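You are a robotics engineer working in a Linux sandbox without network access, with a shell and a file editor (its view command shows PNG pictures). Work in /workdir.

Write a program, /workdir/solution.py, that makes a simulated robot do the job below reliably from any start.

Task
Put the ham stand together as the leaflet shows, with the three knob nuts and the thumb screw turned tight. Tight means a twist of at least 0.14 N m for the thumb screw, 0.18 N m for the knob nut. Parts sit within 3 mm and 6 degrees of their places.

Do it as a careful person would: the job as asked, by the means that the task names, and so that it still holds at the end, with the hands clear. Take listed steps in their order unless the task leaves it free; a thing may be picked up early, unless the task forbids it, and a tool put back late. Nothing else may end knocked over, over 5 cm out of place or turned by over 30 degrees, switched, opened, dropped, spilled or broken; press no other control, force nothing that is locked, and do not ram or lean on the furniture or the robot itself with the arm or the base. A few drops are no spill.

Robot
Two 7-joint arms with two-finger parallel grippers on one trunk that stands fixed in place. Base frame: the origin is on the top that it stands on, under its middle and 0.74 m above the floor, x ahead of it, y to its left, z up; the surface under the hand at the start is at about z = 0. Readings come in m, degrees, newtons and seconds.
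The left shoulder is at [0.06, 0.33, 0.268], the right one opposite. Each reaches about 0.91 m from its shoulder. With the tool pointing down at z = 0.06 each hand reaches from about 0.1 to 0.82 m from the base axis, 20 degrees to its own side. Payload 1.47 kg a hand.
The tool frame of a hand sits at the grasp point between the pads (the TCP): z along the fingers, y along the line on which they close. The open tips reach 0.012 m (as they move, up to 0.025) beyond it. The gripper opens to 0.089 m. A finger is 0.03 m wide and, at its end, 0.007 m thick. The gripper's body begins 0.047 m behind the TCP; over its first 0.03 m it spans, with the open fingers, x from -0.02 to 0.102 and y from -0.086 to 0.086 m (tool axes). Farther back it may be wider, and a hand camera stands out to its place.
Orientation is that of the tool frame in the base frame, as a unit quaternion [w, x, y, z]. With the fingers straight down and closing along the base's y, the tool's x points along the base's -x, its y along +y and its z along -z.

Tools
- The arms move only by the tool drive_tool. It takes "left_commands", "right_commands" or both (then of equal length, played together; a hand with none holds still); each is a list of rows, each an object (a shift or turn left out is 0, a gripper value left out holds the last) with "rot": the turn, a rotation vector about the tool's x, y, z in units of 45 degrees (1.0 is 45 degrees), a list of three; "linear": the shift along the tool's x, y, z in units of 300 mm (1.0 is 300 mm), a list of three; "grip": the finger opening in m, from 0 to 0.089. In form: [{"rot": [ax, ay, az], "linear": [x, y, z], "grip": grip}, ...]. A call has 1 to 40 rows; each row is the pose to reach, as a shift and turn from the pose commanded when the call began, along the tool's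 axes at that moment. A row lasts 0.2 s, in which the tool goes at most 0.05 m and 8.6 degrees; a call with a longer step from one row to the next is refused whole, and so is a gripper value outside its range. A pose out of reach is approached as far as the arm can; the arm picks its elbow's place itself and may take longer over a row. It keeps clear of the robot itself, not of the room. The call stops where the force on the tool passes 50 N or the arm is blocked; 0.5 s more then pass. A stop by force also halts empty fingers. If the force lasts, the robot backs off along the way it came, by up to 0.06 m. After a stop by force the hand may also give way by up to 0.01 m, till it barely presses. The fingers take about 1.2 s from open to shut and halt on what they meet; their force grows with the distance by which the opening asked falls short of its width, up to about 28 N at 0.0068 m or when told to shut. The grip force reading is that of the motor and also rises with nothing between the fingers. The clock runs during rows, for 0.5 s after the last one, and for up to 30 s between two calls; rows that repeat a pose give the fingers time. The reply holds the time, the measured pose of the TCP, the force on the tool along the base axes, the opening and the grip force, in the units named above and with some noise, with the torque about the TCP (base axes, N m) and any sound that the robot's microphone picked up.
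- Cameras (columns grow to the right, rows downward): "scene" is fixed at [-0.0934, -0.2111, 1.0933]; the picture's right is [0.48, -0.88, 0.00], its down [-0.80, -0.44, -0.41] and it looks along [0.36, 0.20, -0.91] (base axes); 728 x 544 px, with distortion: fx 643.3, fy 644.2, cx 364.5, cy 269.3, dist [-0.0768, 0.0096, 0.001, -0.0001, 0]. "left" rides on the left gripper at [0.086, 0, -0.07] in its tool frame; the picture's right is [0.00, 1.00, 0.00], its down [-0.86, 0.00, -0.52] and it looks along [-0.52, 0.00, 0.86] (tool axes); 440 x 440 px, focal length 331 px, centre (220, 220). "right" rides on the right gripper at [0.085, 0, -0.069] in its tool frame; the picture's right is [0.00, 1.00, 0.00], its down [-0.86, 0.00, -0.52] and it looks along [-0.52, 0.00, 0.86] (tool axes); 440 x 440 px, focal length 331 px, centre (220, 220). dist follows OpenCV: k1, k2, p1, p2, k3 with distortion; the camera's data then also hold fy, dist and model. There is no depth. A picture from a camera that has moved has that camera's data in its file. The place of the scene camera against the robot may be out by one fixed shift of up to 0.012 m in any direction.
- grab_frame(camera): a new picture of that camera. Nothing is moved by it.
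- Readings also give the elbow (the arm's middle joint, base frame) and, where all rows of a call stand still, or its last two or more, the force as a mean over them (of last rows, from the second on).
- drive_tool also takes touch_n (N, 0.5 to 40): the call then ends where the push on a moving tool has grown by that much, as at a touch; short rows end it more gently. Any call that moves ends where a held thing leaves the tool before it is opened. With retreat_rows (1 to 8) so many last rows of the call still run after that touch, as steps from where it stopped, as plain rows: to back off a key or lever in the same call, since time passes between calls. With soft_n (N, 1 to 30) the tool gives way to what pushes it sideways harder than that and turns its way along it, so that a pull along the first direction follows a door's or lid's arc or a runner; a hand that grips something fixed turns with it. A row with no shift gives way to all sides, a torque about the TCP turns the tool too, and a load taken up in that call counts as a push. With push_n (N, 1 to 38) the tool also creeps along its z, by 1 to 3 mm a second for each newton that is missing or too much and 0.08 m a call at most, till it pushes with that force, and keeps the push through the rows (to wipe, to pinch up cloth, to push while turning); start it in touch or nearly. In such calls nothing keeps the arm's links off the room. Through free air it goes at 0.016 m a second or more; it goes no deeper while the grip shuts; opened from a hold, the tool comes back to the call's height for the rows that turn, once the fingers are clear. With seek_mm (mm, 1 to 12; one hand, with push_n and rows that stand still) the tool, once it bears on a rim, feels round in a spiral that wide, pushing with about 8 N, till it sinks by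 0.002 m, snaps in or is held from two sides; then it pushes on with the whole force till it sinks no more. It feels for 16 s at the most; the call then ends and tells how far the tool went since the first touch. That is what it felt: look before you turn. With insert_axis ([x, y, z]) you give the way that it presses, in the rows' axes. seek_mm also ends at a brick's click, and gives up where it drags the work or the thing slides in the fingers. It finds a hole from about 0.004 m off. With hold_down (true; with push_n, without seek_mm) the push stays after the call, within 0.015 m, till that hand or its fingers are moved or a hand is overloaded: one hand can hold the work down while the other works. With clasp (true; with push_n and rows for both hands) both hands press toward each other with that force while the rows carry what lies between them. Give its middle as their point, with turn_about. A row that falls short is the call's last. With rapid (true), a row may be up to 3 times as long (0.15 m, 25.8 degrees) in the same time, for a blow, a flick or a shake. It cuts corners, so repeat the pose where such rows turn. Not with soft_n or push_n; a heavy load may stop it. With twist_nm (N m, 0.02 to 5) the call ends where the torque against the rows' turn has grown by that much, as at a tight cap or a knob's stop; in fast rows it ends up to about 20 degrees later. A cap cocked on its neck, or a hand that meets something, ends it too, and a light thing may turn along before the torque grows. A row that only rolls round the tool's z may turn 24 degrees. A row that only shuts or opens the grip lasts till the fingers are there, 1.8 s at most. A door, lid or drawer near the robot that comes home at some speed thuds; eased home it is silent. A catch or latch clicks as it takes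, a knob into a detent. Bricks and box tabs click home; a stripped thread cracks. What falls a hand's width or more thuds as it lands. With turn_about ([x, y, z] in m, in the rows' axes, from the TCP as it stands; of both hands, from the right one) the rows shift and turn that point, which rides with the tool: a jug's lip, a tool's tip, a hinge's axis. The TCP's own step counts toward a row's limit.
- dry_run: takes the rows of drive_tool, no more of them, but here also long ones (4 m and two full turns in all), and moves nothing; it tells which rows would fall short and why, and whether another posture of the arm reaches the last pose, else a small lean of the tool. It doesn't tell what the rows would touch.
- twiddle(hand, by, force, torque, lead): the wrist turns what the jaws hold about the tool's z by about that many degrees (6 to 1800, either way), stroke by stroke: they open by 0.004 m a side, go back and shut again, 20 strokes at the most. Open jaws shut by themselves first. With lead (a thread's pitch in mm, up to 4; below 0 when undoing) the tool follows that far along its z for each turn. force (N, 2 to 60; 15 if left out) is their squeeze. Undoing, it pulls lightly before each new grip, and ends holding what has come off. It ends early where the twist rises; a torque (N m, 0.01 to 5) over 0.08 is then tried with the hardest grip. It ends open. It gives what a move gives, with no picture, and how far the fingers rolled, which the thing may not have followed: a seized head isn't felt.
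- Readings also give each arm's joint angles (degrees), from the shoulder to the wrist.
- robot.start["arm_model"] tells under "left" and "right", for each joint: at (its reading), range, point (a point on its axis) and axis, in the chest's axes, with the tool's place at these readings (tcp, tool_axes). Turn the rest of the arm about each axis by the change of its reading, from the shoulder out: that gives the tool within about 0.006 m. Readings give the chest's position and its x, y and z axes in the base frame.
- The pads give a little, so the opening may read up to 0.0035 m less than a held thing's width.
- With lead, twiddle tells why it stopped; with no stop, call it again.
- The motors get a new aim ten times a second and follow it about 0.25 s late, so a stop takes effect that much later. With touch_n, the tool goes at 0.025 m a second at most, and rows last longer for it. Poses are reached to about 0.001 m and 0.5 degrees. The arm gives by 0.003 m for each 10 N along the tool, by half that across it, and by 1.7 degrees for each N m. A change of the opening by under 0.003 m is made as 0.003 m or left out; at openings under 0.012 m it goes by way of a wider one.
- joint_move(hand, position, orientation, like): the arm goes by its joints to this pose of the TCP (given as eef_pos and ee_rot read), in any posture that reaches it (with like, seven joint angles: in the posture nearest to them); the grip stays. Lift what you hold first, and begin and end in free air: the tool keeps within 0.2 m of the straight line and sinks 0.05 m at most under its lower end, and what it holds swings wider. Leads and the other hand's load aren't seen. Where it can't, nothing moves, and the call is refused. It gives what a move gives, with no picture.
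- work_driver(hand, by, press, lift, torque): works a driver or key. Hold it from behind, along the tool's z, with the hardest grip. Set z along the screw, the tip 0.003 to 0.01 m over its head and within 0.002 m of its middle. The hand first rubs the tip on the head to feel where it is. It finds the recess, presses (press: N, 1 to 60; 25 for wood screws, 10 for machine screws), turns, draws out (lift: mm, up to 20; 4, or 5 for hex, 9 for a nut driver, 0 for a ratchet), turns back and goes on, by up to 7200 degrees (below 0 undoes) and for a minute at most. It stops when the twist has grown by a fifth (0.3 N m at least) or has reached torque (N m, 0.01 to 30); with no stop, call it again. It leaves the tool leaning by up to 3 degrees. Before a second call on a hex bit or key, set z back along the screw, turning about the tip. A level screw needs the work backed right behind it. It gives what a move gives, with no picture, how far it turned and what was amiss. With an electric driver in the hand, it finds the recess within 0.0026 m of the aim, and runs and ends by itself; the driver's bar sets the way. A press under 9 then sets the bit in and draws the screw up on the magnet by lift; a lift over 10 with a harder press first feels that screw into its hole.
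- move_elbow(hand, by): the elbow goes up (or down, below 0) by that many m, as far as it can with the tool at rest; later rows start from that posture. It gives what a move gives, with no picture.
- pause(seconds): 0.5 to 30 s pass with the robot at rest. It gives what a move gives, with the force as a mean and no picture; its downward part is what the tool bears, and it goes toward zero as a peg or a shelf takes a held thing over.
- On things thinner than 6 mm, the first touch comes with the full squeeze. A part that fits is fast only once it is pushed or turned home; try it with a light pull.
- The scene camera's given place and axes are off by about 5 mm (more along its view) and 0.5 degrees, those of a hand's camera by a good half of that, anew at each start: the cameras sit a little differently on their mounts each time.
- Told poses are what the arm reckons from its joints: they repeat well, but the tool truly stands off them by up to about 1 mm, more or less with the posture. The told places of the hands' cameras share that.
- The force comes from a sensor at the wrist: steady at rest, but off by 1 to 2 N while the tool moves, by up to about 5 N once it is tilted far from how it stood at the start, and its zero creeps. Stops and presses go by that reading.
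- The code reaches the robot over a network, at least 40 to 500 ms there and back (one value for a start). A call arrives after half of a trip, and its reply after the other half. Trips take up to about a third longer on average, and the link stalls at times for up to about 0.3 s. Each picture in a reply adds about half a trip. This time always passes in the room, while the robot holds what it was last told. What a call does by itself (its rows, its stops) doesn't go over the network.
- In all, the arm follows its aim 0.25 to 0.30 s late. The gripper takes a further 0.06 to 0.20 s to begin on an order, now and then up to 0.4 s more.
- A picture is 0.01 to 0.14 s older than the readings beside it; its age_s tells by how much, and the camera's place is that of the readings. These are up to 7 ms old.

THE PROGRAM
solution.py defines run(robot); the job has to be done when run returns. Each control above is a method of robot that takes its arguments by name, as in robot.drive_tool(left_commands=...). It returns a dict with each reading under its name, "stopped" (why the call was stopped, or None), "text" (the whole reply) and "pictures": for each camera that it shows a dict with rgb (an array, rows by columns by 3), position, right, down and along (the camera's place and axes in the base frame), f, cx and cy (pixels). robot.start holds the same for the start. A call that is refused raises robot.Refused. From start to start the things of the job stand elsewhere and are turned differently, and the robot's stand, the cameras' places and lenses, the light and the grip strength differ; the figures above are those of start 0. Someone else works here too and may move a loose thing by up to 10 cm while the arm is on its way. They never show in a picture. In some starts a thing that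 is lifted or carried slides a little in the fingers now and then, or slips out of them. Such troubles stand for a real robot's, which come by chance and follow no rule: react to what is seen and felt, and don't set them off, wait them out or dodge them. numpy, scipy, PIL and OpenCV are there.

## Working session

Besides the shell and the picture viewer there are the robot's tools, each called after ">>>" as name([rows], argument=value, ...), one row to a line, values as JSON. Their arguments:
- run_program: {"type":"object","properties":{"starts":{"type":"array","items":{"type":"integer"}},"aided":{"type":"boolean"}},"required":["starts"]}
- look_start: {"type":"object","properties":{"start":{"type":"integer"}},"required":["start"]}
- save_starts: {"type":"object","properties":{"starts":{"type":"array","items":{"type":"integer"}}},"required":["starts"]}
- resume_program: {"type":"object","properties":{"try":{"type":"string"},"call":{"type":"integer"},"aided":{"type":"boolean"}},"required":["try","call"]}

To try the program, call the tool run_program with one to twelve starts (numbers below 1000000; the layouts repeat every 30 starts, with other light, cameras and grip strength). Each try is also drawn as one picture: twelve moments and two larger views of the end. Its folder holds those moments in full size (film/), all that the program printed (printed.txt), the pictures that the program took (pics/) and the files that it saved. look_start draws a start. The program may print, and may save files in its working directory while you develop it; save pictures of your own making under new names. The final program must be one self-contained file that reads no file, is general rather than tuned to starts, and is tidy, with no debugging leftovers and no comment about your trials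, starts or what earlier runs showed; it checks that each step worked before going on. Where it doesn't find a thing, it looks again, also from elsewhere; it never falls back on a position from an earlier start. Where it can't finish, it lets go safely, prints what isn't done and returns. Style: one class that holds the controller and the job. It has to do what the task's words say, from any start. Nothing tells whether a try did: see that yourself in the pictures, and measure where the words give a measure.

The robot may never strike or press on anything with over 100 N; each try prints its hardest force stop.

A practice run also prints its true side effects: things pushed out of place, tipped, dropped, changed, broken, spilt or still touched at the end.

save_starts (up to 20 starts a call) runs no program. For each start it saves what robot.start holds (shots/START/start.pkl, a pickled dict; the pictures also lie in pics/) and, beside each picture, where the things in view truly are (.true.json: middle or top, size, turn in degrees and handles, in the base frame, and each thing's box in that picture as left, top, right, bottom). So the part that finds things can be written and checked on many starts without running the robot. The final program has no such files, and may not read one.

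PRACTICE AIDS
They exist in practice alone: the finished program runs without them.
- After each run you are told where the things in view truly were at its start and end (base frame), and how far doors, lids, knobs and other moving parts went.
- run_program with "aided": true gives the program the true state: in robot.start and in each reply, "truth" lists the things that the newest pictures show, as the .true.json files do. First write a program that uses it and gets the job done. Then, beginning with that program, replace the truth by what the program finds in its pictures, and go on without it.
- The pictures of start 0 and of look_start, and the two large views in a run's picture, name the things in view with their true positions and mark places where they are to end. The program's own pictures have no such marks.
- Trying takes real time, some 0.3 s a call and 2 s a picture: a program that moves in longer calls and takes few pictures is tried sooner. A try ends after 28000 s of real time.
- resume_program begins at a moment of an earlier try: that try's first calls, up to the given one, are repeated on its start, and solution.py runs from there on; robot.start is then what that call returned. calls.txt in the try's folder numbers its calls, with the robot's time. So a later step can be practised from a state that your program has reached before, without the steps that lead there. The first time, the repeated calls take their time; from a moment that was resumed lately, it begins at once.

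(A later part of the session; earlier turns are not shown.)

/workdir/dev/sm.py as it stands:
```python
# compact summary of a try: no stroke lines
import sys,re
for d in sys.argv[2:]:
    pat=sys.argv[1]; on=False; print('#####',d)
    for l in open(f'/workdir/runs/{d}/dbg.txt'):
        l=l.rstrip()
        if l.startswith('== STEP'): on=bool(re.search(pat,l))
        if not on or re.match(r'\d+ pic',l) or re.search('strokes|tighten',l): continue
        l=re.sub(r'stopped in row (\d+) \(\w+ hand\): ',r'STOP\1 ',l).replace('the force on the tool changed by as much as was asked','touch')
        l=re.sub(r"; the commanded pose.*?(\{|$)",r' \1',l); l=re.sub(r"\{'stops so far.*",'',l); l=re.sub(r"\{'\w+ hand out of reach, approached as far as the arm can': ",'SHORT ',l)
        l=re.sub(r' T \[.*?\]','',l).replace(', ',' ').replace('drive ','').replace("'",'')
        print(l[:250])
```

```bash
cd /workdir; grep -h "TW\|STRAIGHT" runs/018_start{90,91,92,94,95,96}/dbg.txt | cut -c1-220
```

```text
   TW True [0.32, 0.34, 0.24]
   TW False [0.01, 0.03, 0.02, 0.0, 0.01, 0.03, -0.01, 0.01, -0.01, 0.02, 0.02, 0.01, 0.03, 0.03, 0.03, 0.03, 0.01, 0.02, 0.02, 0.03, 0.02, 0.03, 0.01, 0.03]
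   TW True [0.42, 0.45, 0.46]
   TW False [0.03, 0.01, 0.03, 0.03, 0.03, 0.03, 0.02, 0.03, 0.02, 0.03, 0.03, 0.03, 0.02, 0.03, 0.04, 0.04, 0.03, 0.03, 0.01, 0.02, 0.02, 0.02, 0.04, 0.01]
   TW True [0.28, 0.28, 0.19, 0.21, 0.16]
   TW False [0.0, 0.0, 0.01, 0.0, 0.01, 0.01, 0.02, 0.03, 0.03, 0.02, 0.03, 0.02, 0.04, 0.03, 0.02, 0.02, 0.02, 0.02, 0.04, 0.03, 0.02, 0.03, 0.04, 0.02]
   TW False [-0.01, 0.0, 0.01, 0.01, 0.01, 0.02, 0.02, 0.03, 0.03, 0.03, 0.03, 0.03, 0.03, 0.03, 0.01, 0.04, 0.03, 0.03, 0.03, 0.01, 0.03, 0.02, 0.02, 0.03]
   TW False [0.01, 0.01, 0.02, 0.02, 0.01, 0.03, 0.02, 0.02, 0.02, 0.02, 0.01, 0.04, 0.02, 0.03, 0.02, 0.02, 0.02, 0.02, 0.03, 0.02, 0.02, 0.02, 0.04, 0.02]
   TW False [-0.01, 0.01, -0.01, 0.0, 0.02, 0.02, 0.02, 0.03, 0.02, 0.02, 0.03, 0.03, 0.01, 0.03, 0.01, 0.01, 0.02, 0.03, 0.02, 0.04, 0.02, 0.02, 0.02, 0.02]
   TW True [0.0, 0.01, 0.02, 0.3, 0.46]
   STRAIGHT True -0.6
   TW False [0.02, 0.01, 0.03, 0.02, 0.02, 0.03, 0.02, 0.01, 0.03, 0.03, 0.01, 0.02, 0.02, 0.02, 0.02, 0.02, 0.02, 0.01, 0.02, 0.03, 0.02, 0.02, 0.02, 0.02]
   TW False [0.01, 0.01, 0.02, 0.0, 0.02, 0.01, 0.01, 0.01, 0.02, 0.02, 0.01, 0.01, 0.02, 0.02, 0.02, -0.01, 0.0, 0.02, 0.02, 0.01, 0.02, 0.01, 0.0, 0.03]
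   TW False [0.02, 0.03, 0.02, 0.01, 0.02, 0.03, 0.02, 0.02, 0.03, 0.02, 0.01, 0.03, 0.02, 0.02, 0.02, 0.02, 0.03, 0.03, 0.03, 0.02, 0.03, 0.02, 0.01, 0.02]
   TW False [0.03, -0.01, 0.02, 0.02, 0.01, 0.01, 0.02, 0.0, 0.01, 0.02, 0.01, 0.02, 0.03, 0.02, 0.02, 0.02, 0.02, 0.03, 0.02, 0.04, -0.03, 0.06, -0.01, 0.13]
   TW True [0.27, 0.21, 0.19, 0.21, 0.11, 0.07]
   TW True [0.2, 0.15, -0.03, 0.19, 0.36, 0.38, 0.43]
   TW False [0.02, 0.01, 0.01, 0.01, 0.01, 0.02, 0.02, 0.03, 0.01, 0.01, 0.01, 0.01, -0.01, 0.0, 0.0, 0.0, 0.02, 0.01, 0.0, 0.02, 0.01, 0.02, 0.03, 0.02]
   TW True [0.05, 0.27, 0.47, 0.37]
   TW False [0.0, 0.0, 0.01, 0.01, 0.01, 0.03, 0.03, 0.02, 0.02, 0.02, 0.03, 0.03, 0.03, 0.04, 0.03, 0.03, 0.03, 0.03, 0.03, 0.03, 0.03, 0.05, 0.04, 0.03]
   TW True [0.04, 0.33, 0.52]
   STRAIGHT True -0.8
   TW False [0.03, 0.03, 0.02, 0.02, 0.03, 0.02, 0.03, 0.03, 0.01, 0.02, 0.03, 0.03, 0.02, 0.01, 0.03, 0.03, 0.02, 0.03, 0.03, 0.02, 0.01, 0.02, 0.03, 0.03]
   TW False [0.03, 0.02, 0.02, 0.02, 0.02, 0.03, 0.02, 0.01, 0.02, 0.03, 0.02, 0.02, 0.02, 0.01, 0.03, 0.03, 0.03, 0.02, 0.02, 0.02, 0.03, 0.01, 0.03, 0.02]
   TW True [0.04, 0.08, -0.02, 0.26, 0.28, 0.34]
   TW True [0.3, 0.15, 0.27, 0.19, 0.18, 0.06]
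   TW False [0.02, 0.03, 0.02, 0.03, 0.01, 0.03, 0.03, 0.01, 0.03, 0.03, 0.02, 0.04, 0.01, 0.03, 0.03, 0.03, 0.04, 0.01, 0.03, 0.03, 0.02, 0.04, 0.02, 0.03]
   TW False [0.03, 0.05, 0.03, 0.03, 0.03, 0.0, 0.04, 0.02, 0.02, 0.04, 0.02, 0.03, 0.04, 0.03, 0.03, 0.03, 0.03, 0.04, 0.03, 0.03, 0.03, 0.02, 0.04, 0.01]
   TW True [0.47, 0.32, 0.33]
   TW True [0.01, 0.01, 0.0, 0.01, 0.06, 0.38, 0.56]
   STRAIGHT True -1.3
   TW False [0.03, 0.03, 0.03, 0.03, 0.03, 0.04, 0.02, 0.02, 0.02, 0.03, 0.03, 0.02, 0.04, 0.02, 0.02, 0.03, 0.03, 0.03, 0.02, 0.03, 0.03, 0.02, 0.01, 0.02]
   TW True [0.32, 0.31, 0.23, 0.2, 0.17]
   TW True [0.28, 0.36, 0.41]
   TW True [0.23, 0.28, 0.27, 0.2, 0.18, 0.14]
   TW True [0.0, 0.0, 0.0, 0.0, -0.01, 0.01, -0.01, 0.0, 0.16, 0.25, 0.42]
   STRAIGHT True -0.7
   TW True [0.15, 0.22, 0.22, 0.37, 0.25, 0.34]
   TW True [0.32, 0.35, 0.26]
   TW False [0.03, 0.03, 0.02, 0.03, 0.03, 0.04, 0.03, 0.04, 0.04, 0.03, 0.03, 0.04, 0.04, 0.04, 0.04, 0.03, 0.04, 0.04, 0.03, 0.04, 0.03, 0.05, 0.04, 0.03]
    s.robot.tw=[]; r=super().tighten(*a); s.say('   TW',r,s.robot.tw[3:]); return r
   TW True [0.24, 0.08, 0.27, 0.32, 0.17, 0.26, 0.14]
   TW False [-0.01, 0.0, -0.01, -0.01, -0.01, 0.0, -0.01, -0.01, 0.0, -0.01, -0.01, 0.0, 0.0, -0.01, 0.0, 0.0, -0.01, 0.0, 0.01, -0.02, -0.02, -0.01, -0.02, -0.01]
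   TW False [-0.02, -0.02, -0.02, -0.01, 0.0, -0.01, -0.01, 0.0, -0.02, -0.01, 0.0, -0.02, 0.0, 0.0, -0.01, -0.02, 0.0, 0.0, -0.02, 0.0, 0.0, -0.01, 0.01, 0.0]
   TW False [-0.01, 0.0, 0.0, 0.0, -0.01, 0.0, 0.0, -0.01, -0.01, 0.0, 0.01, 0.01, 0.0, 0.02, 0.01, 0.01, 0.01, 0.01, 0.02, 0.02, 0.0, 0.01, 0.01, 0.0]
   TW True [0.25, 0.27, 0.23, 0.18, 0.18, 0.13]
```

```bash
cd /workdir; python3 dev/sm.py 'first' 018_start96 | cut -c1-200 | head -150
```

```text
##### 018_start96
== STEP first knob nut after call 66
-- grasp board right lean 0 > 0 w 0.048
67 139s travel<park l 17  [173.2 720.1 292.5] y71.9 F [0.4 -0.3 0.0] w 0.0416 0.1 j [-10 -35 113]
68 141s joint travel<park l 0  [174.0 720.6 292.4] y71.7 F [0.6 0.3 0.3] w 0.0416 0.1 j [-8 -2 114]
69 144s travel<park l 16  [-361.4 683.6 351.5] y140.0 F [0.3 0.4 -0.5] w 0.0416 0.0 j [18 -36 77]
70 146s joint travel<park l 0  [-361.5 683.4 350.6] y140.0 F [0.0 -0.3 0.1] w 0.0416 0.0 j [16 -4 77]
71 150s travel<grasp r 17  [268.5 -844.8 273.5] y-91.6 F [-0.1 -0.2 0.0] w 0.0644 0.0 j [17 23 90]
72 154s travel<grasp r 16  [606.5 -335.7 201.3] y-46.7 F [0.0 0.0 0.1] w 0.0644 0.0 j [22 50 101]
73 156s joint travel<grasp r 0  [604.7 -334.5 201.6] y-46.5 F [-0.2 0.0 0.2] w 0.0644 0.0 j [16 0 102]
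74 160s travel<grasp r 16  [264.0 149.8 133.7] y-1.7 F [-0.2 0.0 0.1] w 0.0644 0.1 j [18 27 113]
75 161s joint travel<grasp r 0  [263.5 148.5 133.4] y-1.1 F [-0.3 0.1 0.1] w 0.0644 0.0 j [16 2 113]
   fit 11 board  0.94/0.95 L1343 [0.1 -0.4 -0.4] 0.0d err [-0.2 -0.2 -0.5] yaw-0 tilt 0/0
77 162s move<grasp r 3  [263.7 148.6 86.3] y-1.7 F [-0.1 0.1 0.0] w 0.0644 0.0 j [20 2 116]
   fit 12 board  0.86/0.91 L1149 [-0.5 0.3 -0.6] 0.2d err [-0.7 0.1 -1.1] yaw-0 tilt 0/0
79 163s move<grasp r 2  [263.4 149.6 87.8] y-1.7 F [0.1 -0.1 0.2] w 0.0644 0.0 j [20 2 116]
80 166s feel<grasp r 9 {touch_n: 6} [262.8 149.3 51.6] y-1.3 F [-0.2 0.0 0.2] w 0.0644 0.0 j [24 2 117]
81 167s fingers<grasp r 1  [262.8 149.2 51.6] y-1.3 F [-0.06 -0.06 0.47] w 0.0476 27.8 j [24 2 117]
82 168s make_room r 4 {touch_n: 25} [257.7 141.0 51.6] y-6.0 F [0.6 4.8 0.2] w 0.0476 28.0 j [23 1 119]
83 170s fingers<release r 1  [257.7 140.9 51.6] y-6.0 F [-0.07 0.1 0.13] w 0.0605 0.1 j [23 1 119]
84 172s move<release r 5  [257.2 139.6 132.4] y-6.4 F [-0.1 0.1 0.1] w 0.0605 0.0 j [14 2 116]
   fit 13 board  0.94/0.94 L1083 [-2.2 -0.2 -0.1] 3.5d err [-0.3 -0.4 -1.0] yaw-0 tilt 0/0
-- grasp nut left lean 0 > 0 w 0.031
86 185s travel<park r 17  [599.1 -374.2 205.1] y-52.7 F [-0.2 -0.1 0.5] w 0.0605 0.0 j [16 -29 102]
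87 187s joint travel<park r 0  [597.6 -375.2 204.7] y-52.7 F [0.1 -0.1 -0.3] w 0.0605 0.1 j [14 0 103]
88 191s travel<park r 16  [226.4 -856.0 274.9] y-96.5 F [0.0 -0.3 0.0] w 0.0605 0.0 j [17 -30 90]
89 193s joint travel<park r 0  [227.7 -856.7 277.3] y-96.5 F [-0.2 -0.2 0.1] w 0.0605 0.0 j [15 -2 90]
90 197s travel<park r 16  [-361.5 -684.0 350.3] y-139.8 F [0.0 -0.4 0.0] w 0.0605 0.0 j [17 -32 78]
91 198s joint travel<park r 0  [-361.0 -683.8 349.8] y-139.8 F [0.0 0.0 0.1] w 0.0605 0.1 j [16 -4 77]
92 202s travel<grasp l 17  [236.4 772.1 227.2] y70.5 F [0.3 0.4 0.1] w 0.0464 0.1 j [1 20 116]
93 206s travel<grasp l 16  [411.7 336.7 113.5] y5.2 F [0.5 0.1 0.2] w 0.0464 0.1 j [-17 48 150]
94 208s joint travel<grasp l 0  [412.2 336.5 111.5] y5.2 F [0.1 -0.2 -0.2] w 0.0464 0.0 j [-12 0 151]
   fit 14 nut  0.71/0.71 L339 [-0.0 0.2 0.0] 0.5d err [-0.0 -0.0 -0.5] yaw-0 tilt 0/0
96 209s move<grasp l 3  [411.6 337.6 67.5] y5.2 F [-0.3 0.0 -0.1] w 0.0464 0.1 j [-4 0 153]
   fit 15 nut  0.74/0.74 L457 [0.0 0.2 -0.0] 0.1d err [0.0 0.2 -0.5] yaw-0 tilt 0/0
98 210s move<grasp l 2  [412.0 336.6 66.3] y4.6 F [0.0 0.1 0.0] w 0.0464 0.0 j [-4 0 153]
99 213s feel<grasp l 8 {touch_n: 6} [412.0 337.3 31.4] y4.6 F [0.2 -0.3 0.3] w 0.0464 0.1 j [2 0 153]
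100 214s fingers<grasp l 1  [412.0 337.3 31.4] y4.6 F [0.14 -0.18 0.42] w 0.0312 27.8 j [2 0 153]
101 216s move<pick l 5  [411.9 337.8 81.3] y4.6 F [0.3 0.1 -0.1] w 0.0312 28.0 j [-7 0 152]
102 218s travel<put_down l 6  [460.5 530.1 80.9] y29.5 F [0.0 0.0 -0.3] w 0.0312 28.4 j [9 -12 132]
   fit 16 nut held 0.81/0.81 L555 [0.1 0.1 -0.1] 0.2d err [-0.4 0.1 -0.1] yaw-0 tilt 0/1
104 219s move<put_down l 3  [459.2 529.2 37.4] y30.1 F [0.0 -0.2 -0.4] w 0.0312 27.9 j [15 -11 134]
105 221s feel<put_down l 13 {touch_n: 2.5} [461.0 530.0 31.8] y30.1 F [0.2 0.1 0.6] w 0.0312 28.1 j [16 -11 133] STOP9 touch 
106 222s fingers<release l 1  [461.0 530.0 31.8] y30.1 F [0.22 0.06 0.29] w 0.0432 0.1 j [16 -11 133]
107 224s move<release l 5  [460.4 529.8 111.8] y30.1 F [0.3 0.2 -0.3] w 0.0432 0.0 j [6 -13 131]
== STEP first knob nut after call 107
-- grasp board right lean 0 > 0 w 0.048
108 228s travel<park l 15  [139.9 834.2 273.3] y82.6 F [-0.1 0.2 0.2] w 0.0432 0.0 j [8 -41 101]
109 229s joint travel<park l 0  [139.3 833.0 274.3] y83.0 F [0.1 0.3 -0.4] w 0.0432 0.0 j [6 -3 102]
110 234s travel<park l 14  [-361.3 684.5 348.3] y140.0 F [0.2 0.2 -0.4] w 0.0432 0.0 j [18 -32 77]
111 235s joint travel<park l 0  [-360.0 684.7 350.1] y139.8 F [0.3 0.5 0.5] w 0.0432 0.1 j [15 -4 78]
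112 240s travel<grasp r 17  [266.4 -842.1 270.7] y-91.9 F [-0.1 -0.1 0.2] w 0.0644 0.2 j [16 25 91]
113 244s travel<grasp r 16  [601.1 -336.2 199.8] y-47.2 F [0.0 -0.1 0.3] w 0.0644 0.0 j [21 49 103]
114 246s joint travel<grasp r 0  [599.4 -334.7 199.9] y-47.1 F [0.0 0.1 0.0] w 0.0644 0.0 j [15 0 103]
115 250s travel<grasp r 16  [260.5 141.1 134.6] y-2.9 F [-0.2 0.1 0.0] w 0.0644 0.0 j [16 27 115]
116 251s joint travel<grasp r 0  [259.8 140.3 132.3] y-2.2 F [0.3 0.1 0.0] w 0.0644 0.0 j [14 2 116]
   fit 17 board  0.92/0.92 L1326 [0.1 0.1 0.0] 0.2d err [-0.3 -0.4 -0.9] yaw-0 tilt 0/0
118 252s move<grasp r 3  [259.4 140.3 86.4] y-2.7 F [-0.1 0.3 0.0] w 0.0644 0.0 j [19 2 118]
   fit 18 board  0.91/0.93 L1124 [-0.3 0.5 -0.5] 0.3d err [-0.6 0.1 -1.4] yaw-0 tilt 1/0
120 254s move<grasp r 2  [260.0 141.7 87.5] y-2.3 F [0.0 0.3 0.3] w 0.0644 0.0 j [19 2 117]
121 256s feel<grasp r 9 {touch_n: 6} [259.4 141.2 51.3] y-2.2 F [0.2 0.0 0.1] w 0.0644 0.0 j [23 2 118]
122 257s fingers<grasp r 1  [259.4 140.8 51.2] y-2.2 F [0.03 -0.76 0.66] w 0.0476 27.7 j [23 2 118]
123 259s make_room r 4 {touch_n: 25} [257.1 141.1 51.3] y-7.7 F [3.7 -0.1 0.4] w 0.0476 27.7 j [23 1 119]
124 260s fingers<release r 1  [257.1 141.2 51.3] y-7.8 F [0.13 -0.04 0.18] w 0.0601 0.0 j [23 1 119]
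125 262s move<release r 6  [254.7 141.0 131.8] y-7.8 F [0.1 0.0 0.4] w 0.0601 0.1 j [14 2 117]
   fit 19 board  0.97/0.97 L922 [-3.3 0.1 0.2] 5.1d err [-0.4 -0.3 -0.9] yaw-1 tilt 0/0
-- grasp nut right lean 0 > 0 w 0.031
127 274s travel<grasp r 5  [397.0 174.2 111.2] y-28.9 F [0.2 -0.2 0.2] w 0.0472 0.1 j [33 -4 91]
   fit 20 nut  0.69/0.69 L347 [0.2 0.5 -0.0] 0.7d err [0.4 -0.3 -0.5] yaw1 tilt 0/0
129 276s move<grasp r 3  [398.1 174.8 66.9] y-28.4 F [0.0 -0.1 0.4] w 0.0472 0.0 j [37 -3 92]
   fit 21 nut  0.67/0.73 L430 [0.3 0.3 -0.1] 0.1d err [0.7 0.0 -0.6] yaw1 tilt 0/0
131 277s move<grasp r 2  [397.1 175.5 66.0] y-28.4 F [0.2 0.0 0.3] w 0.0472 0.1 j [37 -4 93]
132 279s feel<grasp r 8 {touch_n: 6} [397.2 174.6 32.1] y-28.4 F [0.3 -0.1 0.4] w 0.0472 0.0 j [40 -3 94]
133 280s fingers<grasp r 1  [397.3 174.6 32.0] y-28.4 F [0.05 -0.1 0.31] w 0.0312 27.9 j [40 -3 93]
134 282s move<pick r 5  [397.8 174.6 82.6] y-28.4 F [0.0 0.1 0.0] w 0.0312 27.8 j [36 -3 92]
135 284s travel<put_down r 4  [488.7 111.2 82.1] y-29.7 F [0.1 0.1 -0.1] w 0.0312 28.1 j [37 -5 90]
   fit 22 nut held 0.83/0.83 L488 [-0.4 0.2 -0.3] 0.4d err [-0.5 0.2 0.2] yaw0 tilt 1/0
137 285s move<put_down r 3  [490.6 110.1 38.1] y-30.3 F [0.4 0.0 0.1] w 0.0312 27.9 j [41 -5 90]
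138 288s feel<put_down r 13 {touch_n: 2.5} [491.5 109.9 32.2] y-30.3 F [0.1 0.1 0.4] w 0.0312 27.7 j [42 -4 90] STOP9 touch 
139 289s fingers<release r 1  [491.5 109.9 32.1] y-30.3 F [0.11 0.02 0.24] w 0.0432 0.1 j [42 -4 90]
140 290s move<release r 5  [491.8 109.3 112.4] y-30.3 F [-0.1 -0.1 0.3] w 0.0432 0.0 j [35 -5 88]
== STEP first knob nut after call 140
-- grasp board right lean 0 > 0 w 0.048
141 293s travel<grasp r 7  [259.1 139.4 131.7] y-2.6 F [0.1 0.0 0.2] w 0.0644 0.0 j [14 6 116]
   fit 23 board  0.94/0.95 L1336 [-0.1 0.0 -0.3] 0.2d err [-0.5 -0.3 -1.2] yaw-0 tilt 0/0
143 294s move<grasp r 3  [258.6 140.5 87.4] y-2.1 F [0.0 0.2 0.2] w 0.0644 0.1 j [19 6 118]
   fit 24 board  0.91/0.91 L1150 [-0.2 0.3 -0.1] 0.1d err [-0.7 0.0 -1.3] yaw-0 tilt 0/0
145 296s move<grasp r 2  [259.6 141.7 87.7] y-2.6 F [0.1 -0.1 0.3] w 0.0644 0.0 j [19 6 117]
146 298s feel<grasp r 9 {touch_n: 6} [258.9 140.9 51.1] y-2.6 F [0.2 0.0 0.1] w 0.0644 0.0 j [23 6 118]
147 299s fingers<grasp r 1  [258.9 140.9 51.2] y-2.1 F [0.03 0.23 0.56] w 0.0476 27.8 j [23 6 118]
148 300s make_room r 4 {touch_n: 25} [256.7 141.4 51.4] y-7.6 F [4.5 1.7 0.4] w 0.0476 27.9 j [23 4 119]
149 302s fingers<release r 1  [256.7 141.4 51.3] y-7.7 F [0.27 0.19 0.27] w 0.0601 0.1 j [23 5 119]
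150 304s move<release r 5  [255.0 140.8 131.3] y-7.7 F [0.1 0.3 -0.1] w 0.0601 0.0 j [14 6 116]
   fit 25 board  0.97/0.97 L924 [-3.2 -0.4 0.0] 5.1d err [-0.6 -0.5 -0.9] yaw-1 tilt 0/0
-- grasp nut right lean 0 > 0 w 0.031
152 315s travel<grasp r 5  [404.5 99.0 111.8] y-21.5 F [0.1 -0.1 0.1] w 0.0472 0.0 j [23 -1 107]
   fit 26 nut  0.70/0.70 L356 [0.1 0.4 0.0] 0.1d err [0.5 -0.7 -0.5] yaw-0 tilt 0/0
154 316s move<grasp r 3  [403.9 100.5 66.5] y-21.6 F [0.3 0.0 0.4] w 0.0472 0.1 j [27 -1 109]
   fit 27 nut  0.68/0.69 L458 [0.2 0.2 -0.1] 0.4d err [0.8 -0.4 -0.6] yaw-0 tilt 0/0
156 318s move<grasp r 2  [404.7 101.1 66.9] y-21.0 F [0.3 0.2 0.2] w 0.0472 0.0 j [27 -1 108]
157 320s feel<grasp r 9 {touch_n: 6} [404.9 100.6 31.5] y-21.0 F [0.1 0.2 0.2] w 0.0472 0.1 j [31 -1 109]
158 321s fingers<grasp r 1  [405.0 100.6 31.5] y-21.0 F [0.15 0.04 0.45] w 0.0312 27.9 j [31 -1 109]
159 323s move<pick r 5  [404.8 100.6 82.0] y-21.0 F [0.2 0.2 0.1] w 0.0312 28.3 j [26 0 108]
160 324s travel<put_down r 3  [430.2 50.3 81.5] y-30.1 F [0.2 0.0 0.1] w 0.0312 27.7 j [22 -3 113]
   fit 28 nut held 0.80/0.81 L546 [-0.2 0.1 -0.2] 0.1d err [-0.3 0.4 0.2] yaw-0 tilt 0/0
162 325s move<put_down r 3  [430.6 48.9 37.2] y-30.1 F [0.3 0.1 0.0] w 0.0312 28.3 j [27 -3 114]
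163 328s feel<put_down r 13 {touch_n: 2.5} [430.4 50.2 31.4] y-30.1 F [0.2 0.4 0.5] w 0.0312 28.2 j [28 -3 114] STOP9 touch 
164 329s fingers<release r 1  [430.4 50.2 31.3] y-30.1 F [0.19 0.16 0.27] w 0.0432 0.0 j [28 -3 114]
165 330s move<release r 5  [430.0 50.0 112.0] y-30.1 F [0.1 0.5 0.3] w 0.0432 0.0 j [19 -3 112]
== STEP first knob nut after call 165
-- grasp board right lean 0 > 0 w 0.048
166 333s travel<grasp r 6  [260.0 139.0 131.7] y-2.4 F [0.0 0.2 0.3] w 0.0644 0.1 j [14 8 116]
   fit 29 board  0.93/0.93 L1324 [0.1 0.3 -0.2] 0.1d err [-0.5 -0.3 -1.1] yaw-1 tilt 0/0
168 335s move<grasp r 3  [258.8 140.6 86.9] y-2.3 F [0.3 0.0 0.1] w 0.0644 0.0 j [19 8 118]
   fit 30 board  0.90/0.90 L1146 [0.1 0.1 0.1] 0.2d err [-0.4 -0.2 -1.0] yaw-0 tilt 0/0
170 336s move<grasp r 2  [259.9 141.4 87.0] y-2.3 F [0.1 0.1 0.2] w 0.0644 0.1 j [19 8 118]
171 338s feel<grasp r 8 {touch_n: 6} [258.6 140.6 51.8] y-2.8 F [0.2 0.1 0.1] w 0.0644 0.1 j [23 8 119]
172 340s fingers<grasp r 1  [258.6 140.9 52.0] y-2.7 F [0.19 0.63 0.43] w 0.0476 28.2 j [23 8 119]
173 341s make_room r 4 {touch_n: 25} [255.6 140.9 51.9] y-7.7 F [4.4 1.4 0.3] w 0.0476 27.8 j [23 6 119]
174 342s fingers<release r 1  [255.5 140.9 51.9] y-7.8 F [0.33 0.2 0.33] w 0.0601 0.0 j [23 6 119]
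175 344s move<release r 5  [253.4 140.8 131.8] y-7.3 F [0.0 0.0 0.1] w 0.0605 0.1 j [14 8 116]
   fit 31 board  0.95/0.95 L958 [-3.8 0.3 0.4] 4.9d err [-0.5 -0.6 -0.8] yaw0 tilt 0/0
-- grasp nut left lean 0 > 0 w 0.031
177 355s travel<park r 17  [596.5 -373.2 204.8] y-53.5 F [0.0 -0.3 0.1] w 0.0605 0.1 j [15 -20 103]
178 359s travel<park r 16  [226.8 -855.7 277.1] y-97.1 F [-0.1 -0.1 0.3] w 0.0605 0.1 j [20 -48 90]
179 360s joint travel<park r 0  [229.0 -855.6 276.7] y-96.9 F [0.4 0.0 0.1] w 0.0605 0.0 j [15 -2 90]
180 364s travel<park r 16  [-362.3 -685.7 352.7] y-139.5 F [0.4 0.1 0.5] w 0.0605 0.1 j [18 -32 76]
181 366s joint travel<park r 0  [-361.0 -683.2 350.2] y-140.1 F [0.0 0.4 0.0] w 0.0601 0.0 j [15 -4 78]
182 369s travel<grasp l 15  [179.3 820.5 268.5] y78.6 F [0.5 -0.1 0.4] w 0.0472 0.2 j [6 22 104]
183 373s travel<grasp l 14  [461.5 530.3 111.7] y30.3 F [0.7 0.1 0.1] w 0.0472 0.0 j [9 49 131]
184 375s joint travel<grasp l 0  [461.7 530.1 112.0] y30.3 F [0.3 0.1 0.1] w 0.0472 0.1 j [6 0 131]
   fit 32 nut  0.70/0.70 L358 [-0.3 -0.2 0.0] 0.6d err [-0.3 -0.0 -0.2] yaw-1 tilt 0/0
186 376s move<grasp l 3  [460.2 529.2 66.7] y29.8 F [0.5 0.0 0.1] w 0.0472 0.0 j [11 -1 133]
   fit 33 nut  0.73/0.72 L461 [0.0 -0.1 0.0] 0.9d err [-0.3 -0.1 -0.2] yaw-0 tilt 0/0
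188 378s move<grasp l 2  [461.1 529.8 66.7] y30.3 F [0.2 0.4 0.4] w 0.0472 0.1 j [11 0 133]
189 380s feel<grasp l 8 {touch_n: 6} [460.5 530.1 32.0] y30.9 F [0.5 0.1 0.1] w 0.0472 0.1 j [16 -1 133]
190 381s fingers<grasp l 1  [460.5 530.2 32.1] y30.9 F [0.48 0.16 0.28] w 0.0312 27.9 j [16 -1 133]
191 383s move<pick l 5  [461.0 530.3 82.8] y30.9 F [0.6 -0.2 -0.4] w 0.0312 28.1 j [9 -1 132]
192 384s travel<put_down l 2  [459.9 529.6 81.5] y30.4 F [0.6 -0.1 0.2] w 0.0312 28.4 j [9 -1 132]
   fit 34 nut held 0.80/0.80 L509 [0.1 0.0 -0.3] 0.2d err [0.0 -0.4 -0.1] yaw0 tilt 0/0
194 385s move<put_down l 3  [459.9 529.2 38.1] y29.8 F [1.0 -0.4 -0.2] w 0.0312 28.0 j [15 -1 133]
195 387s feel<put_down l 14 {touch_n: 2.5} [459.6 530.9 32.4] y29.9 F [0.6 -0.1 0.3] w 0.0312 28.0 j [16 -1 133] STOP10 touch 
196 389s fingers<release l 1  [459.6 530.9 32.3] y29.9 F [0.75 -0.01 -0.04] w 0.0432 0.0 j [16 -1 133]
197 390s move<release l 5  [459.6 530.9 112.5] y29.9 F [0.2 -0.1 -0.1] w 0.0432 0.1 j [6 -2 131]
== STEP first knob nut after call 197
-- grasp board right lean 0 > 0 w 0.048
198 394s travel<park l 15  [138.9 831.2 276.2] y82.9 F [0.9 -0.1 -0.1] w 0.0432 0.1 j [7 -30 102]
199 396s joint travel<park l 0  [139.0 832.7 274.6] y82.8 F [0.7 -0.4 0.0] w 0.0432 0.1 j [6 -8 102]
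200 399s travel<park l 14  [-361.8 683.4 350.6] y140.0 F [0.4 -0.1 0.3] w 0.0432 0.1 j [18 -33 78]
201 400s joint travel<park l 0  [-360.8 683.7 350.5] y139.8 F [0.4 0.1 0.1] w 0.0432 0.0 j [15 -4 78]
```

```bash
cd /workdir; for s in 95 96 108 115; do echo "--- $s"; grep -B1 -A5 " make_room " runs/018_start$s/dbg.txt | grep "make_room\|fit\|fingers<grasp" | sed 's/ T \[[^]]*\]//; s/ j .*//; s/, / /g' | cut -c1-170; done
```

```text
--- 95
36 79s drive fingers<grasp r 1  [281.3 157.6 52.1] y2.9 F [-0.03 -0.57 0.4] w 0.0476 25.2
37 80s drive make_room r 4 {'touch_n': 25} [276.0 148.7 52.5] y-1.9 F [0.0 3.7 -0.1] w 0.0476 24.8
   fit 2 board  0.95/0.95 L1351 [-1.9 -0.3 0.2] 3.6d err [0.2 -0.6 -0.3] yaw-0 tilt 0/0
73 162s drive fingers<grasp r 1  [278.6 148.7 49.7] y1.9 F [-0.29 -3.02 1.24] w 0.0476 24.5
74 163s drive make_room r 4 {'touch_n': 25} [273.6 148.7 49.8] y-3.1 F [2.4 -1.3 -5.2] w 0.0476 25.0
   fit 7 board  0.93/0.93 L1292 [-3.2 0.1 1.9] 4.0d err [-0.7 0.6 -1.2] yaw-0 tilt 0/0
118 256s drive fingers<grasp r 1  [274.2 148.4 52.7] y0.9 F [0.1 0.29 0.01] w 0.0476 24.4
119 258s drive make_room r 4 {'touch_n': 25} [272.1 148.4 52.7] y-3.9 F [3.7 2.3 0.0] w 0.0476 24.8
   fit 18 board  0.98/0.98 L990 [-2.7 -0.2 0.4] 4.7d err [0.3 0.1 -0.0] yaw-0 tilt 0/0
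158 352s drive fingers<grasp r 1  [273.9 148.4 52.6] y0.5 F [0.1 -1.02 0.61] w 0.0476 24.6
159 353s drive make_room r 2 {'touch_n': 25} [278.0 148.5 51.8] y1.6 F [-7.2 -1.9 0.9] w 0.0476 25.0
   fit 24 board  0.89/0.89 L1359 [-0.6 -0.2 0.5] 0.3d err [-0.4 0.3 -0.8] yaw0 tilt 1/0
--- 96
35 80s drive fingers<grasp r 1  [259.5 218.5 52.3] y-0.9 F [-0.07 -0.12 0.37] w 0.0476 27.6
36 83s drive make_room r 15 {'touch_n': 25} [263.2 149.3 51.8] y-5.6 F [-1.1 3.3 -0.1] w 0.0476 27.9
   fit 2 board  0.89/0.89 L1334 [-5.3 -0.2 0.5] 4.1d err [-0.6 -0.2 -0.7] yaw-1 tilt 0/0
81 167s drive fingers<grasp r 1  [262.8 149.2 51.6] y-1.3 F [-0.06 -0.06 0.47] w 0.0476 27.8
82 168s drive make_room r 4 {'touch_n': 25} [257.7 141.0 51.6] y-6.0 F [0.6 4.8 0.2] w 0.0476 28.0
   fit 13 board  0.94/0.94 L1083 [-2.2 -0.2 -0.1] 3.5d err [-0.3 -0.4 -1.0] yaw-0 tilt 0/0
122 257s drive fingers<grasp r 1  [259.4 140.8 51.2] y-2.2 F [0.03 -0.76 0.66] w 0.0476 27.7
123 259s drive make_room r 4 {'touch_n': 25} [257.1 141.1 51.3] y-7.7 F [3.7 -0.1 0.4] w 0.0476 27.7
   fit 19 board  0.97/0.97 L922 [-3.3 0.1 0.2] 5.1d err [-0.4 -0.3 -0.9] yaw-1 tilt 0/0
147 299s drive fingers<grasp r 1  [258.9 140.9 51.2] y-2.1 F [0.03 0.23 0.56] w 0.0476 27.8
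148 300s drive make_room r 4 {'touch_n': 25} [256.7 141.4 51.4] y-7.6 F [4.5 1.7 0.4] w 0.0476 27.9
   fit 25 board  0.97/0.97 L924 [-3.2 -0.4 0.0] 5.1d err [-0.6 -0.5 -0.9] yaw-1 tilt 0/0
172 340s drive fingers<grasp r 1  [258.6 140.9 52.0] y-2.7 F [0.19 0.63 0.43] w 0.0476 28.2
173 341s drive make_room r 4 {'touch_n': 25} [255.6 140.9 51.9] y-7.7 F [4.4 1.4 0.3] w 0.0476 27.8
   fit 31 board  0.95/0.95 L958 [-3.8 0.3 0.4] 4.9d err [-0.5 -0.6 -0.8] yaw0 tilt 0/0
212 422s drive fingers<grasp r 1  [258.1 140.4 52.3] y-2.9 F [0.16 -0.17 0.51] w 0.0476 27.7
213 423s drive make_room r 4 {'touch_n': 25} [255.4 140.8 52.4] y-8.0 F [4.8 -0.9 0.0] w 0.0476 28.2
   fit 37 board  0.92/0.92 L940 [-3.3 0.4 0.5] 5.3d err [-0.6 -0.6 -0.6] yaw0 tilt 0/0
253 510s drive fingers<grasp r 1  [258.0 140.4 52.3] y-2.7 F [0.31 0.5 0.31] w 0.0476 28.0
254 512s drive make_room r 4 {'touch_n': 25} [255.3 141.0 52.5] y-7.9 F [4.3 1.1 0.1] w 0.0476 27.8
   fit 43 board  0.93/0.93 L953 [-3.3 -0.2 0.4] 5.0d err [0.2 -0.8 -0.1] yaw0 tilt 1/0
278 551s drive fingers<grasp r 1  [256.9 140.3 52.0] y-2.9 F [0.16 0.79 0.58] w 0.0476 28.0
279 553s drive make_room r 4 {'touch_n': 25} [254.6 140.7 52.5] y-8.3 F [3.9 1.2 0.4] w 0.0476 28.0
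   fit 49 board  0.93/0.93 L934 [-3.7 0.1 0.1] 5.3d err [0.1 0.0 -0.2] yaw0 tilt 1/0
348 766s drive fingers<grasp r 1  [256.3 140.5 52.4] y-2.9 F [0.31 0.43 0.1] w 0.0476 27.8
349 767s drive make_room r 4 {'touch_n': 25} [257.8 140.4 52.7] y-7.6 F [-2.8 -0.5 0.1] w 0.0476 28.3
   fit 63 board  0.84/0.84 L1322 [-6.7 -0.0 -0.3] 4.8d err [-0.1 -1.1 -0.3] yaw0 tilt 0/0
--- 108
35 70s drive fingers<grasp r 1  [282.5 130.3 53.0] y7.0 F [0.15 -0.34 0.2] w 0.0477 23.1
36 71s drive make_room r 2 {'touch_n': 25} [287.0 131.5 52.2] y8.0 F [-6.7 -2.1 1.7] w 0.0477 22.8
   fit 2 board  0.87/0.87 L1315 [-0.7 0.5 0.5] 0.1d err [-0.5 1.3 -0.6] yaw-0 tilt 1/0
80 153s drive fingers<grasp r 1  [286.1 131.1 52.9] y7.8 F [0.39 -0.77 0.3] w 0.0477 23.3
81 154s drive make_room r 3 {'touch_n': 25} [291.1 132.5 52.0] y8.5 F [-5.4 -2.9 0.0] w 0.0477 23.0
   fit 13 board  0.84/0.84 L1305 [-1.7 0.9 0.5] 0.2d err [-0.7 1.5 -1.0] yaw-0 tilt 1/0
123 251s drive fingers<grasp r 1  [290.0 132.3 52.0] y8.8 F [0.34 -1.83 0.45] w 0.0477 23.2
124 253s drive make_room r 7 {'touch_n': 25} [289.8 132.6 52.0] y-1.3 F [0.1 -6.3 1.1] w 0.0472 21.1
   fit 18 board  0.32/0.80 L854 [-10.4 1.3 0.2] 10.4d 
164 338s drive fingers<grasp r 1  [289.9 132.4 51.4] y8.4 F [0.08 -1.43 0.53] w 0.0477 22.9
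165 340s drive make_room r 7 {'touch_n': 25} [289.9 132.7 51.5] y-0.6 F [0.9 -7.5 0.9] w 0.0472 22.7
   fit 24 board  0.37/0.53 L871 NONE
181 370s drive fingers<grasp r 1  [289.9 132.2 53.2] y8.5 F [-0.11 -0.91 0.4] w 0.0477 22.7
182 371s drive make_room r 2 {'touch_n': 25} [294.4 133.7 51.8] y9.5 F [-6.3 -3.9 2.3] w 0.0477 23.0
   fit 27 board  0.84/0.84 L1320 [-1.6 0.7 0.8] 0.2d 
223 462s drive fingers<grasp r 1  [292.2 133.1 51.9] y8.7 F [-0.02 -1.57 0.25] w 0.0477 23.6
224 464s drive make_room r 7 {'touch_n': 25} [285.4 133.2 52.5] y-0.8 F [5.3 -1.8 -0.5] w 0.0472 21.6
   fit 33 board  0.43/0.81 L764 [-6.8 2.0 0.0] 10.0d 
267 562s drive fingers<grasp r 1  [289.7 132.9 52.7] y8.1 F [0.14 -1.41 0.04] w 0.0477 22.8
268 564s drive make_room r 6 {'touch_n': 25} [283.0 133.5 52.9] y-0.9 F [4.6 -5.9 2.2] w 0.0472 22.8
   fit 39 board  0.45/0.43 L774 NONE
283 590s drive fingers<grasp r 1  [287.2 133.3 53.2] y-172.2 F [0.03 -1.14 0.13] w 0.0477 22.3
284 591s drive make_room r 2 {'touch_n': 25} [291.8 134.5 52.2] y-171.7 F [-4.8 -2.5 -0.1] w 0.0477 22.5
   fit 42 board  0.90/0.90 L796 [-0.6 0.3 0.8] 0.1d err [0.6 0.9 -0.3] yaw0 tilt 0/0
350 800s drive fingers<grasp r 1  [290.1 134.7 53.2] y8.8 F [0.39 -0.16 -0.61] w 0.0477 23.3
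351 801s drive make_room r 2 {'touch_n': 25} [294.0 135.6 52.9] y9.3 F [-6.5 -3.0 1.5] w 0.0477 22.6
   fit 56 board  0.86/0.86 L1315 [-0.9 0.3 0.1] 0.3d err [-0.2 1.0 -0.5] yaw-0 tilt 1/0
--- 115
35 82s drive fingers<grasp r 1  [268.1 212.9 52.8] y9.8 F [-0.42 -0.93 0.47] w 0.0475 19.8
36 85s drive make_room r 12 {'touch_n': 25} [284.3 158.4 52.0] y-0.1 F [-1.8 3.2 0.3] w 0.0473 20.4
   fit 2 board  0.36/0.90 L1252 [-9.3 -1.1 1.1] 8.8d err [0.3 -0.6 -0.1] yaw-0 tilt 0/0
68 150s drive fingers<grasp r 1  [284.9 158.8 51.3] y8.8 F [0.02 0.09 0.18] w 0.0475 20.0
69 152s drive make_room r 7 {'touch_n': 25} [275.5 148.8 51.5] y-1.3 F [0.8 4.1 0.2] w 0.0473 19.6
   fit 7 board  0.72/0.82 L932 [-4.4 -1.4 0.8] 7.8d err [0.9 -0.5 0.5] yaw-0 tilt 0/0
113 236s drive fingers<grasp r 1  [278.4 148.6 52.1] y6.7 F [-0.11 0.11 0.45] w 0.0475 20.1
114 237s drive make_room r 4 {'touch_n': 25} [280.7 143.0 52.1] y2.6 F [-3.8 4.8 0.2] w 0.0475 19.6
   fit 18 board  0.76/0.76 L1333 [-3.8 -0.9 0.4] 4.2d err [-0.0 -0.9 -0.0] yaw-0 tilt 0/0
154 325s drive fingers<grasp r 1  [281.7 143.0 50.9] y7.3 F [-0.05 -1.15 0.43] w 0.0475 19.7
155 326s drive make_room r 4 {'touch_n': 25} [282.7 143.2 51.1] y1.9 F [-2.5 -3.8 -0.9] w 0.0475 19.5
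   fit 24 board  0.44/0.78 L1330 [-7.2 -0.5 0.8] 5.1d err [-0.4 -0.4 -0.9] yaw0 tilt 0/0
179 366s drive fingers<grasp r 1  [280.9 142.9 52.9] y6.9 F [0.04 -1.63 0.95] w 0.0475 19.7
180 368s drive make_room r 4 {'touch_n': 25} [282.7 143.1 52.8] y2.6 F [-2.8 -4.6 2.4] w 0.0475 19.8
   fit 30 board  0.76/0.76 L1324 [-6.8 0.1 0.1] 4.5d err [-0.5 -0.1 -1.1] yaw0 tilt 1/0
204 408s drive fingers<grasp r 1  [281.7 143.0 52.2] y6.9 F [0.13 -1.1 0.82] w 0.0475 20.1
205 409s drive make_room r 4 {'touch_n': 25} [296.4 146.0 49.6] y7.5 F [-4.7 -2.3 0.1] w 0.0475 20.5
   fit 36 board  0.86/0.84 L1328 [-6.2 0.1 1.6] 1.1d err [-0.2 0.5 -1.4] yaw-0 tilt 1/0
229 452s drive fingers<grasp r 1  [291.8 145.5 51.1] y8.7 F [0.05 -2.08 1.01] w 0.0475 19.6
230 454s drive make_room r 7 {'touch_n': 25} [297.8 146.7 50.2] y-1.5 F [-5.2 -7.8 3.7] w 0.0468 19.7
   fit 42 board  0.22/0.41 L1336 NONE
247 486s drive fingers<grasp r 1  [292.4 146.6 52.4] y8.5 F [0.04 -0.69 0.41] w 0.0475 20.2
248 488s drive make_room r 4 {'touch_n': 25} [293.8 147.0 52.4] y4.1 F [-4.2 -3.5 2.5] w 0.0475 19.9
   fit 45 board  0.76/0.75 L1325 [-6.8 -0.4 0.0] 4.8d err [-0.3 0.3 -0.7] yaw-0 tilt 1/0
272 529s drive fingers<grasp r 1  [292.4 146.8 51.5] y8.8 F [0.27 -1.98 0.82] w 0.0475 19.3
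273 531s drive make_room r 7 {'touch_n': 25} [285.0 146.1 51.5] y-1.0 F [4.9 -0.1 0.0] w 0.0473 20.0
   fit 51 board  0.62/0.64 L838 [-4.0 -0.1 0.6] 8.8d err [2.0 0.8 -0.6] yaw-0 tilt 1/0
343 747s drive fingers<grasp r 1  [288.2 146.6 52.4] y8.8 F [0.29 -0.28 0.27] w 0.0475 19.8
344 748s drive make_room r 4 {'touch_n': 25} [288.9 146.6 52.2] y3.8 F [-3.0 -3.1 0.2] w 0.0475 19.6
   fit 65 board  0.78/0.78 L1332 [-6.6 -0.1 0.1] 4.9d err [-0.6 0.2 -1.3] yaw-0 tilt 1/0
```

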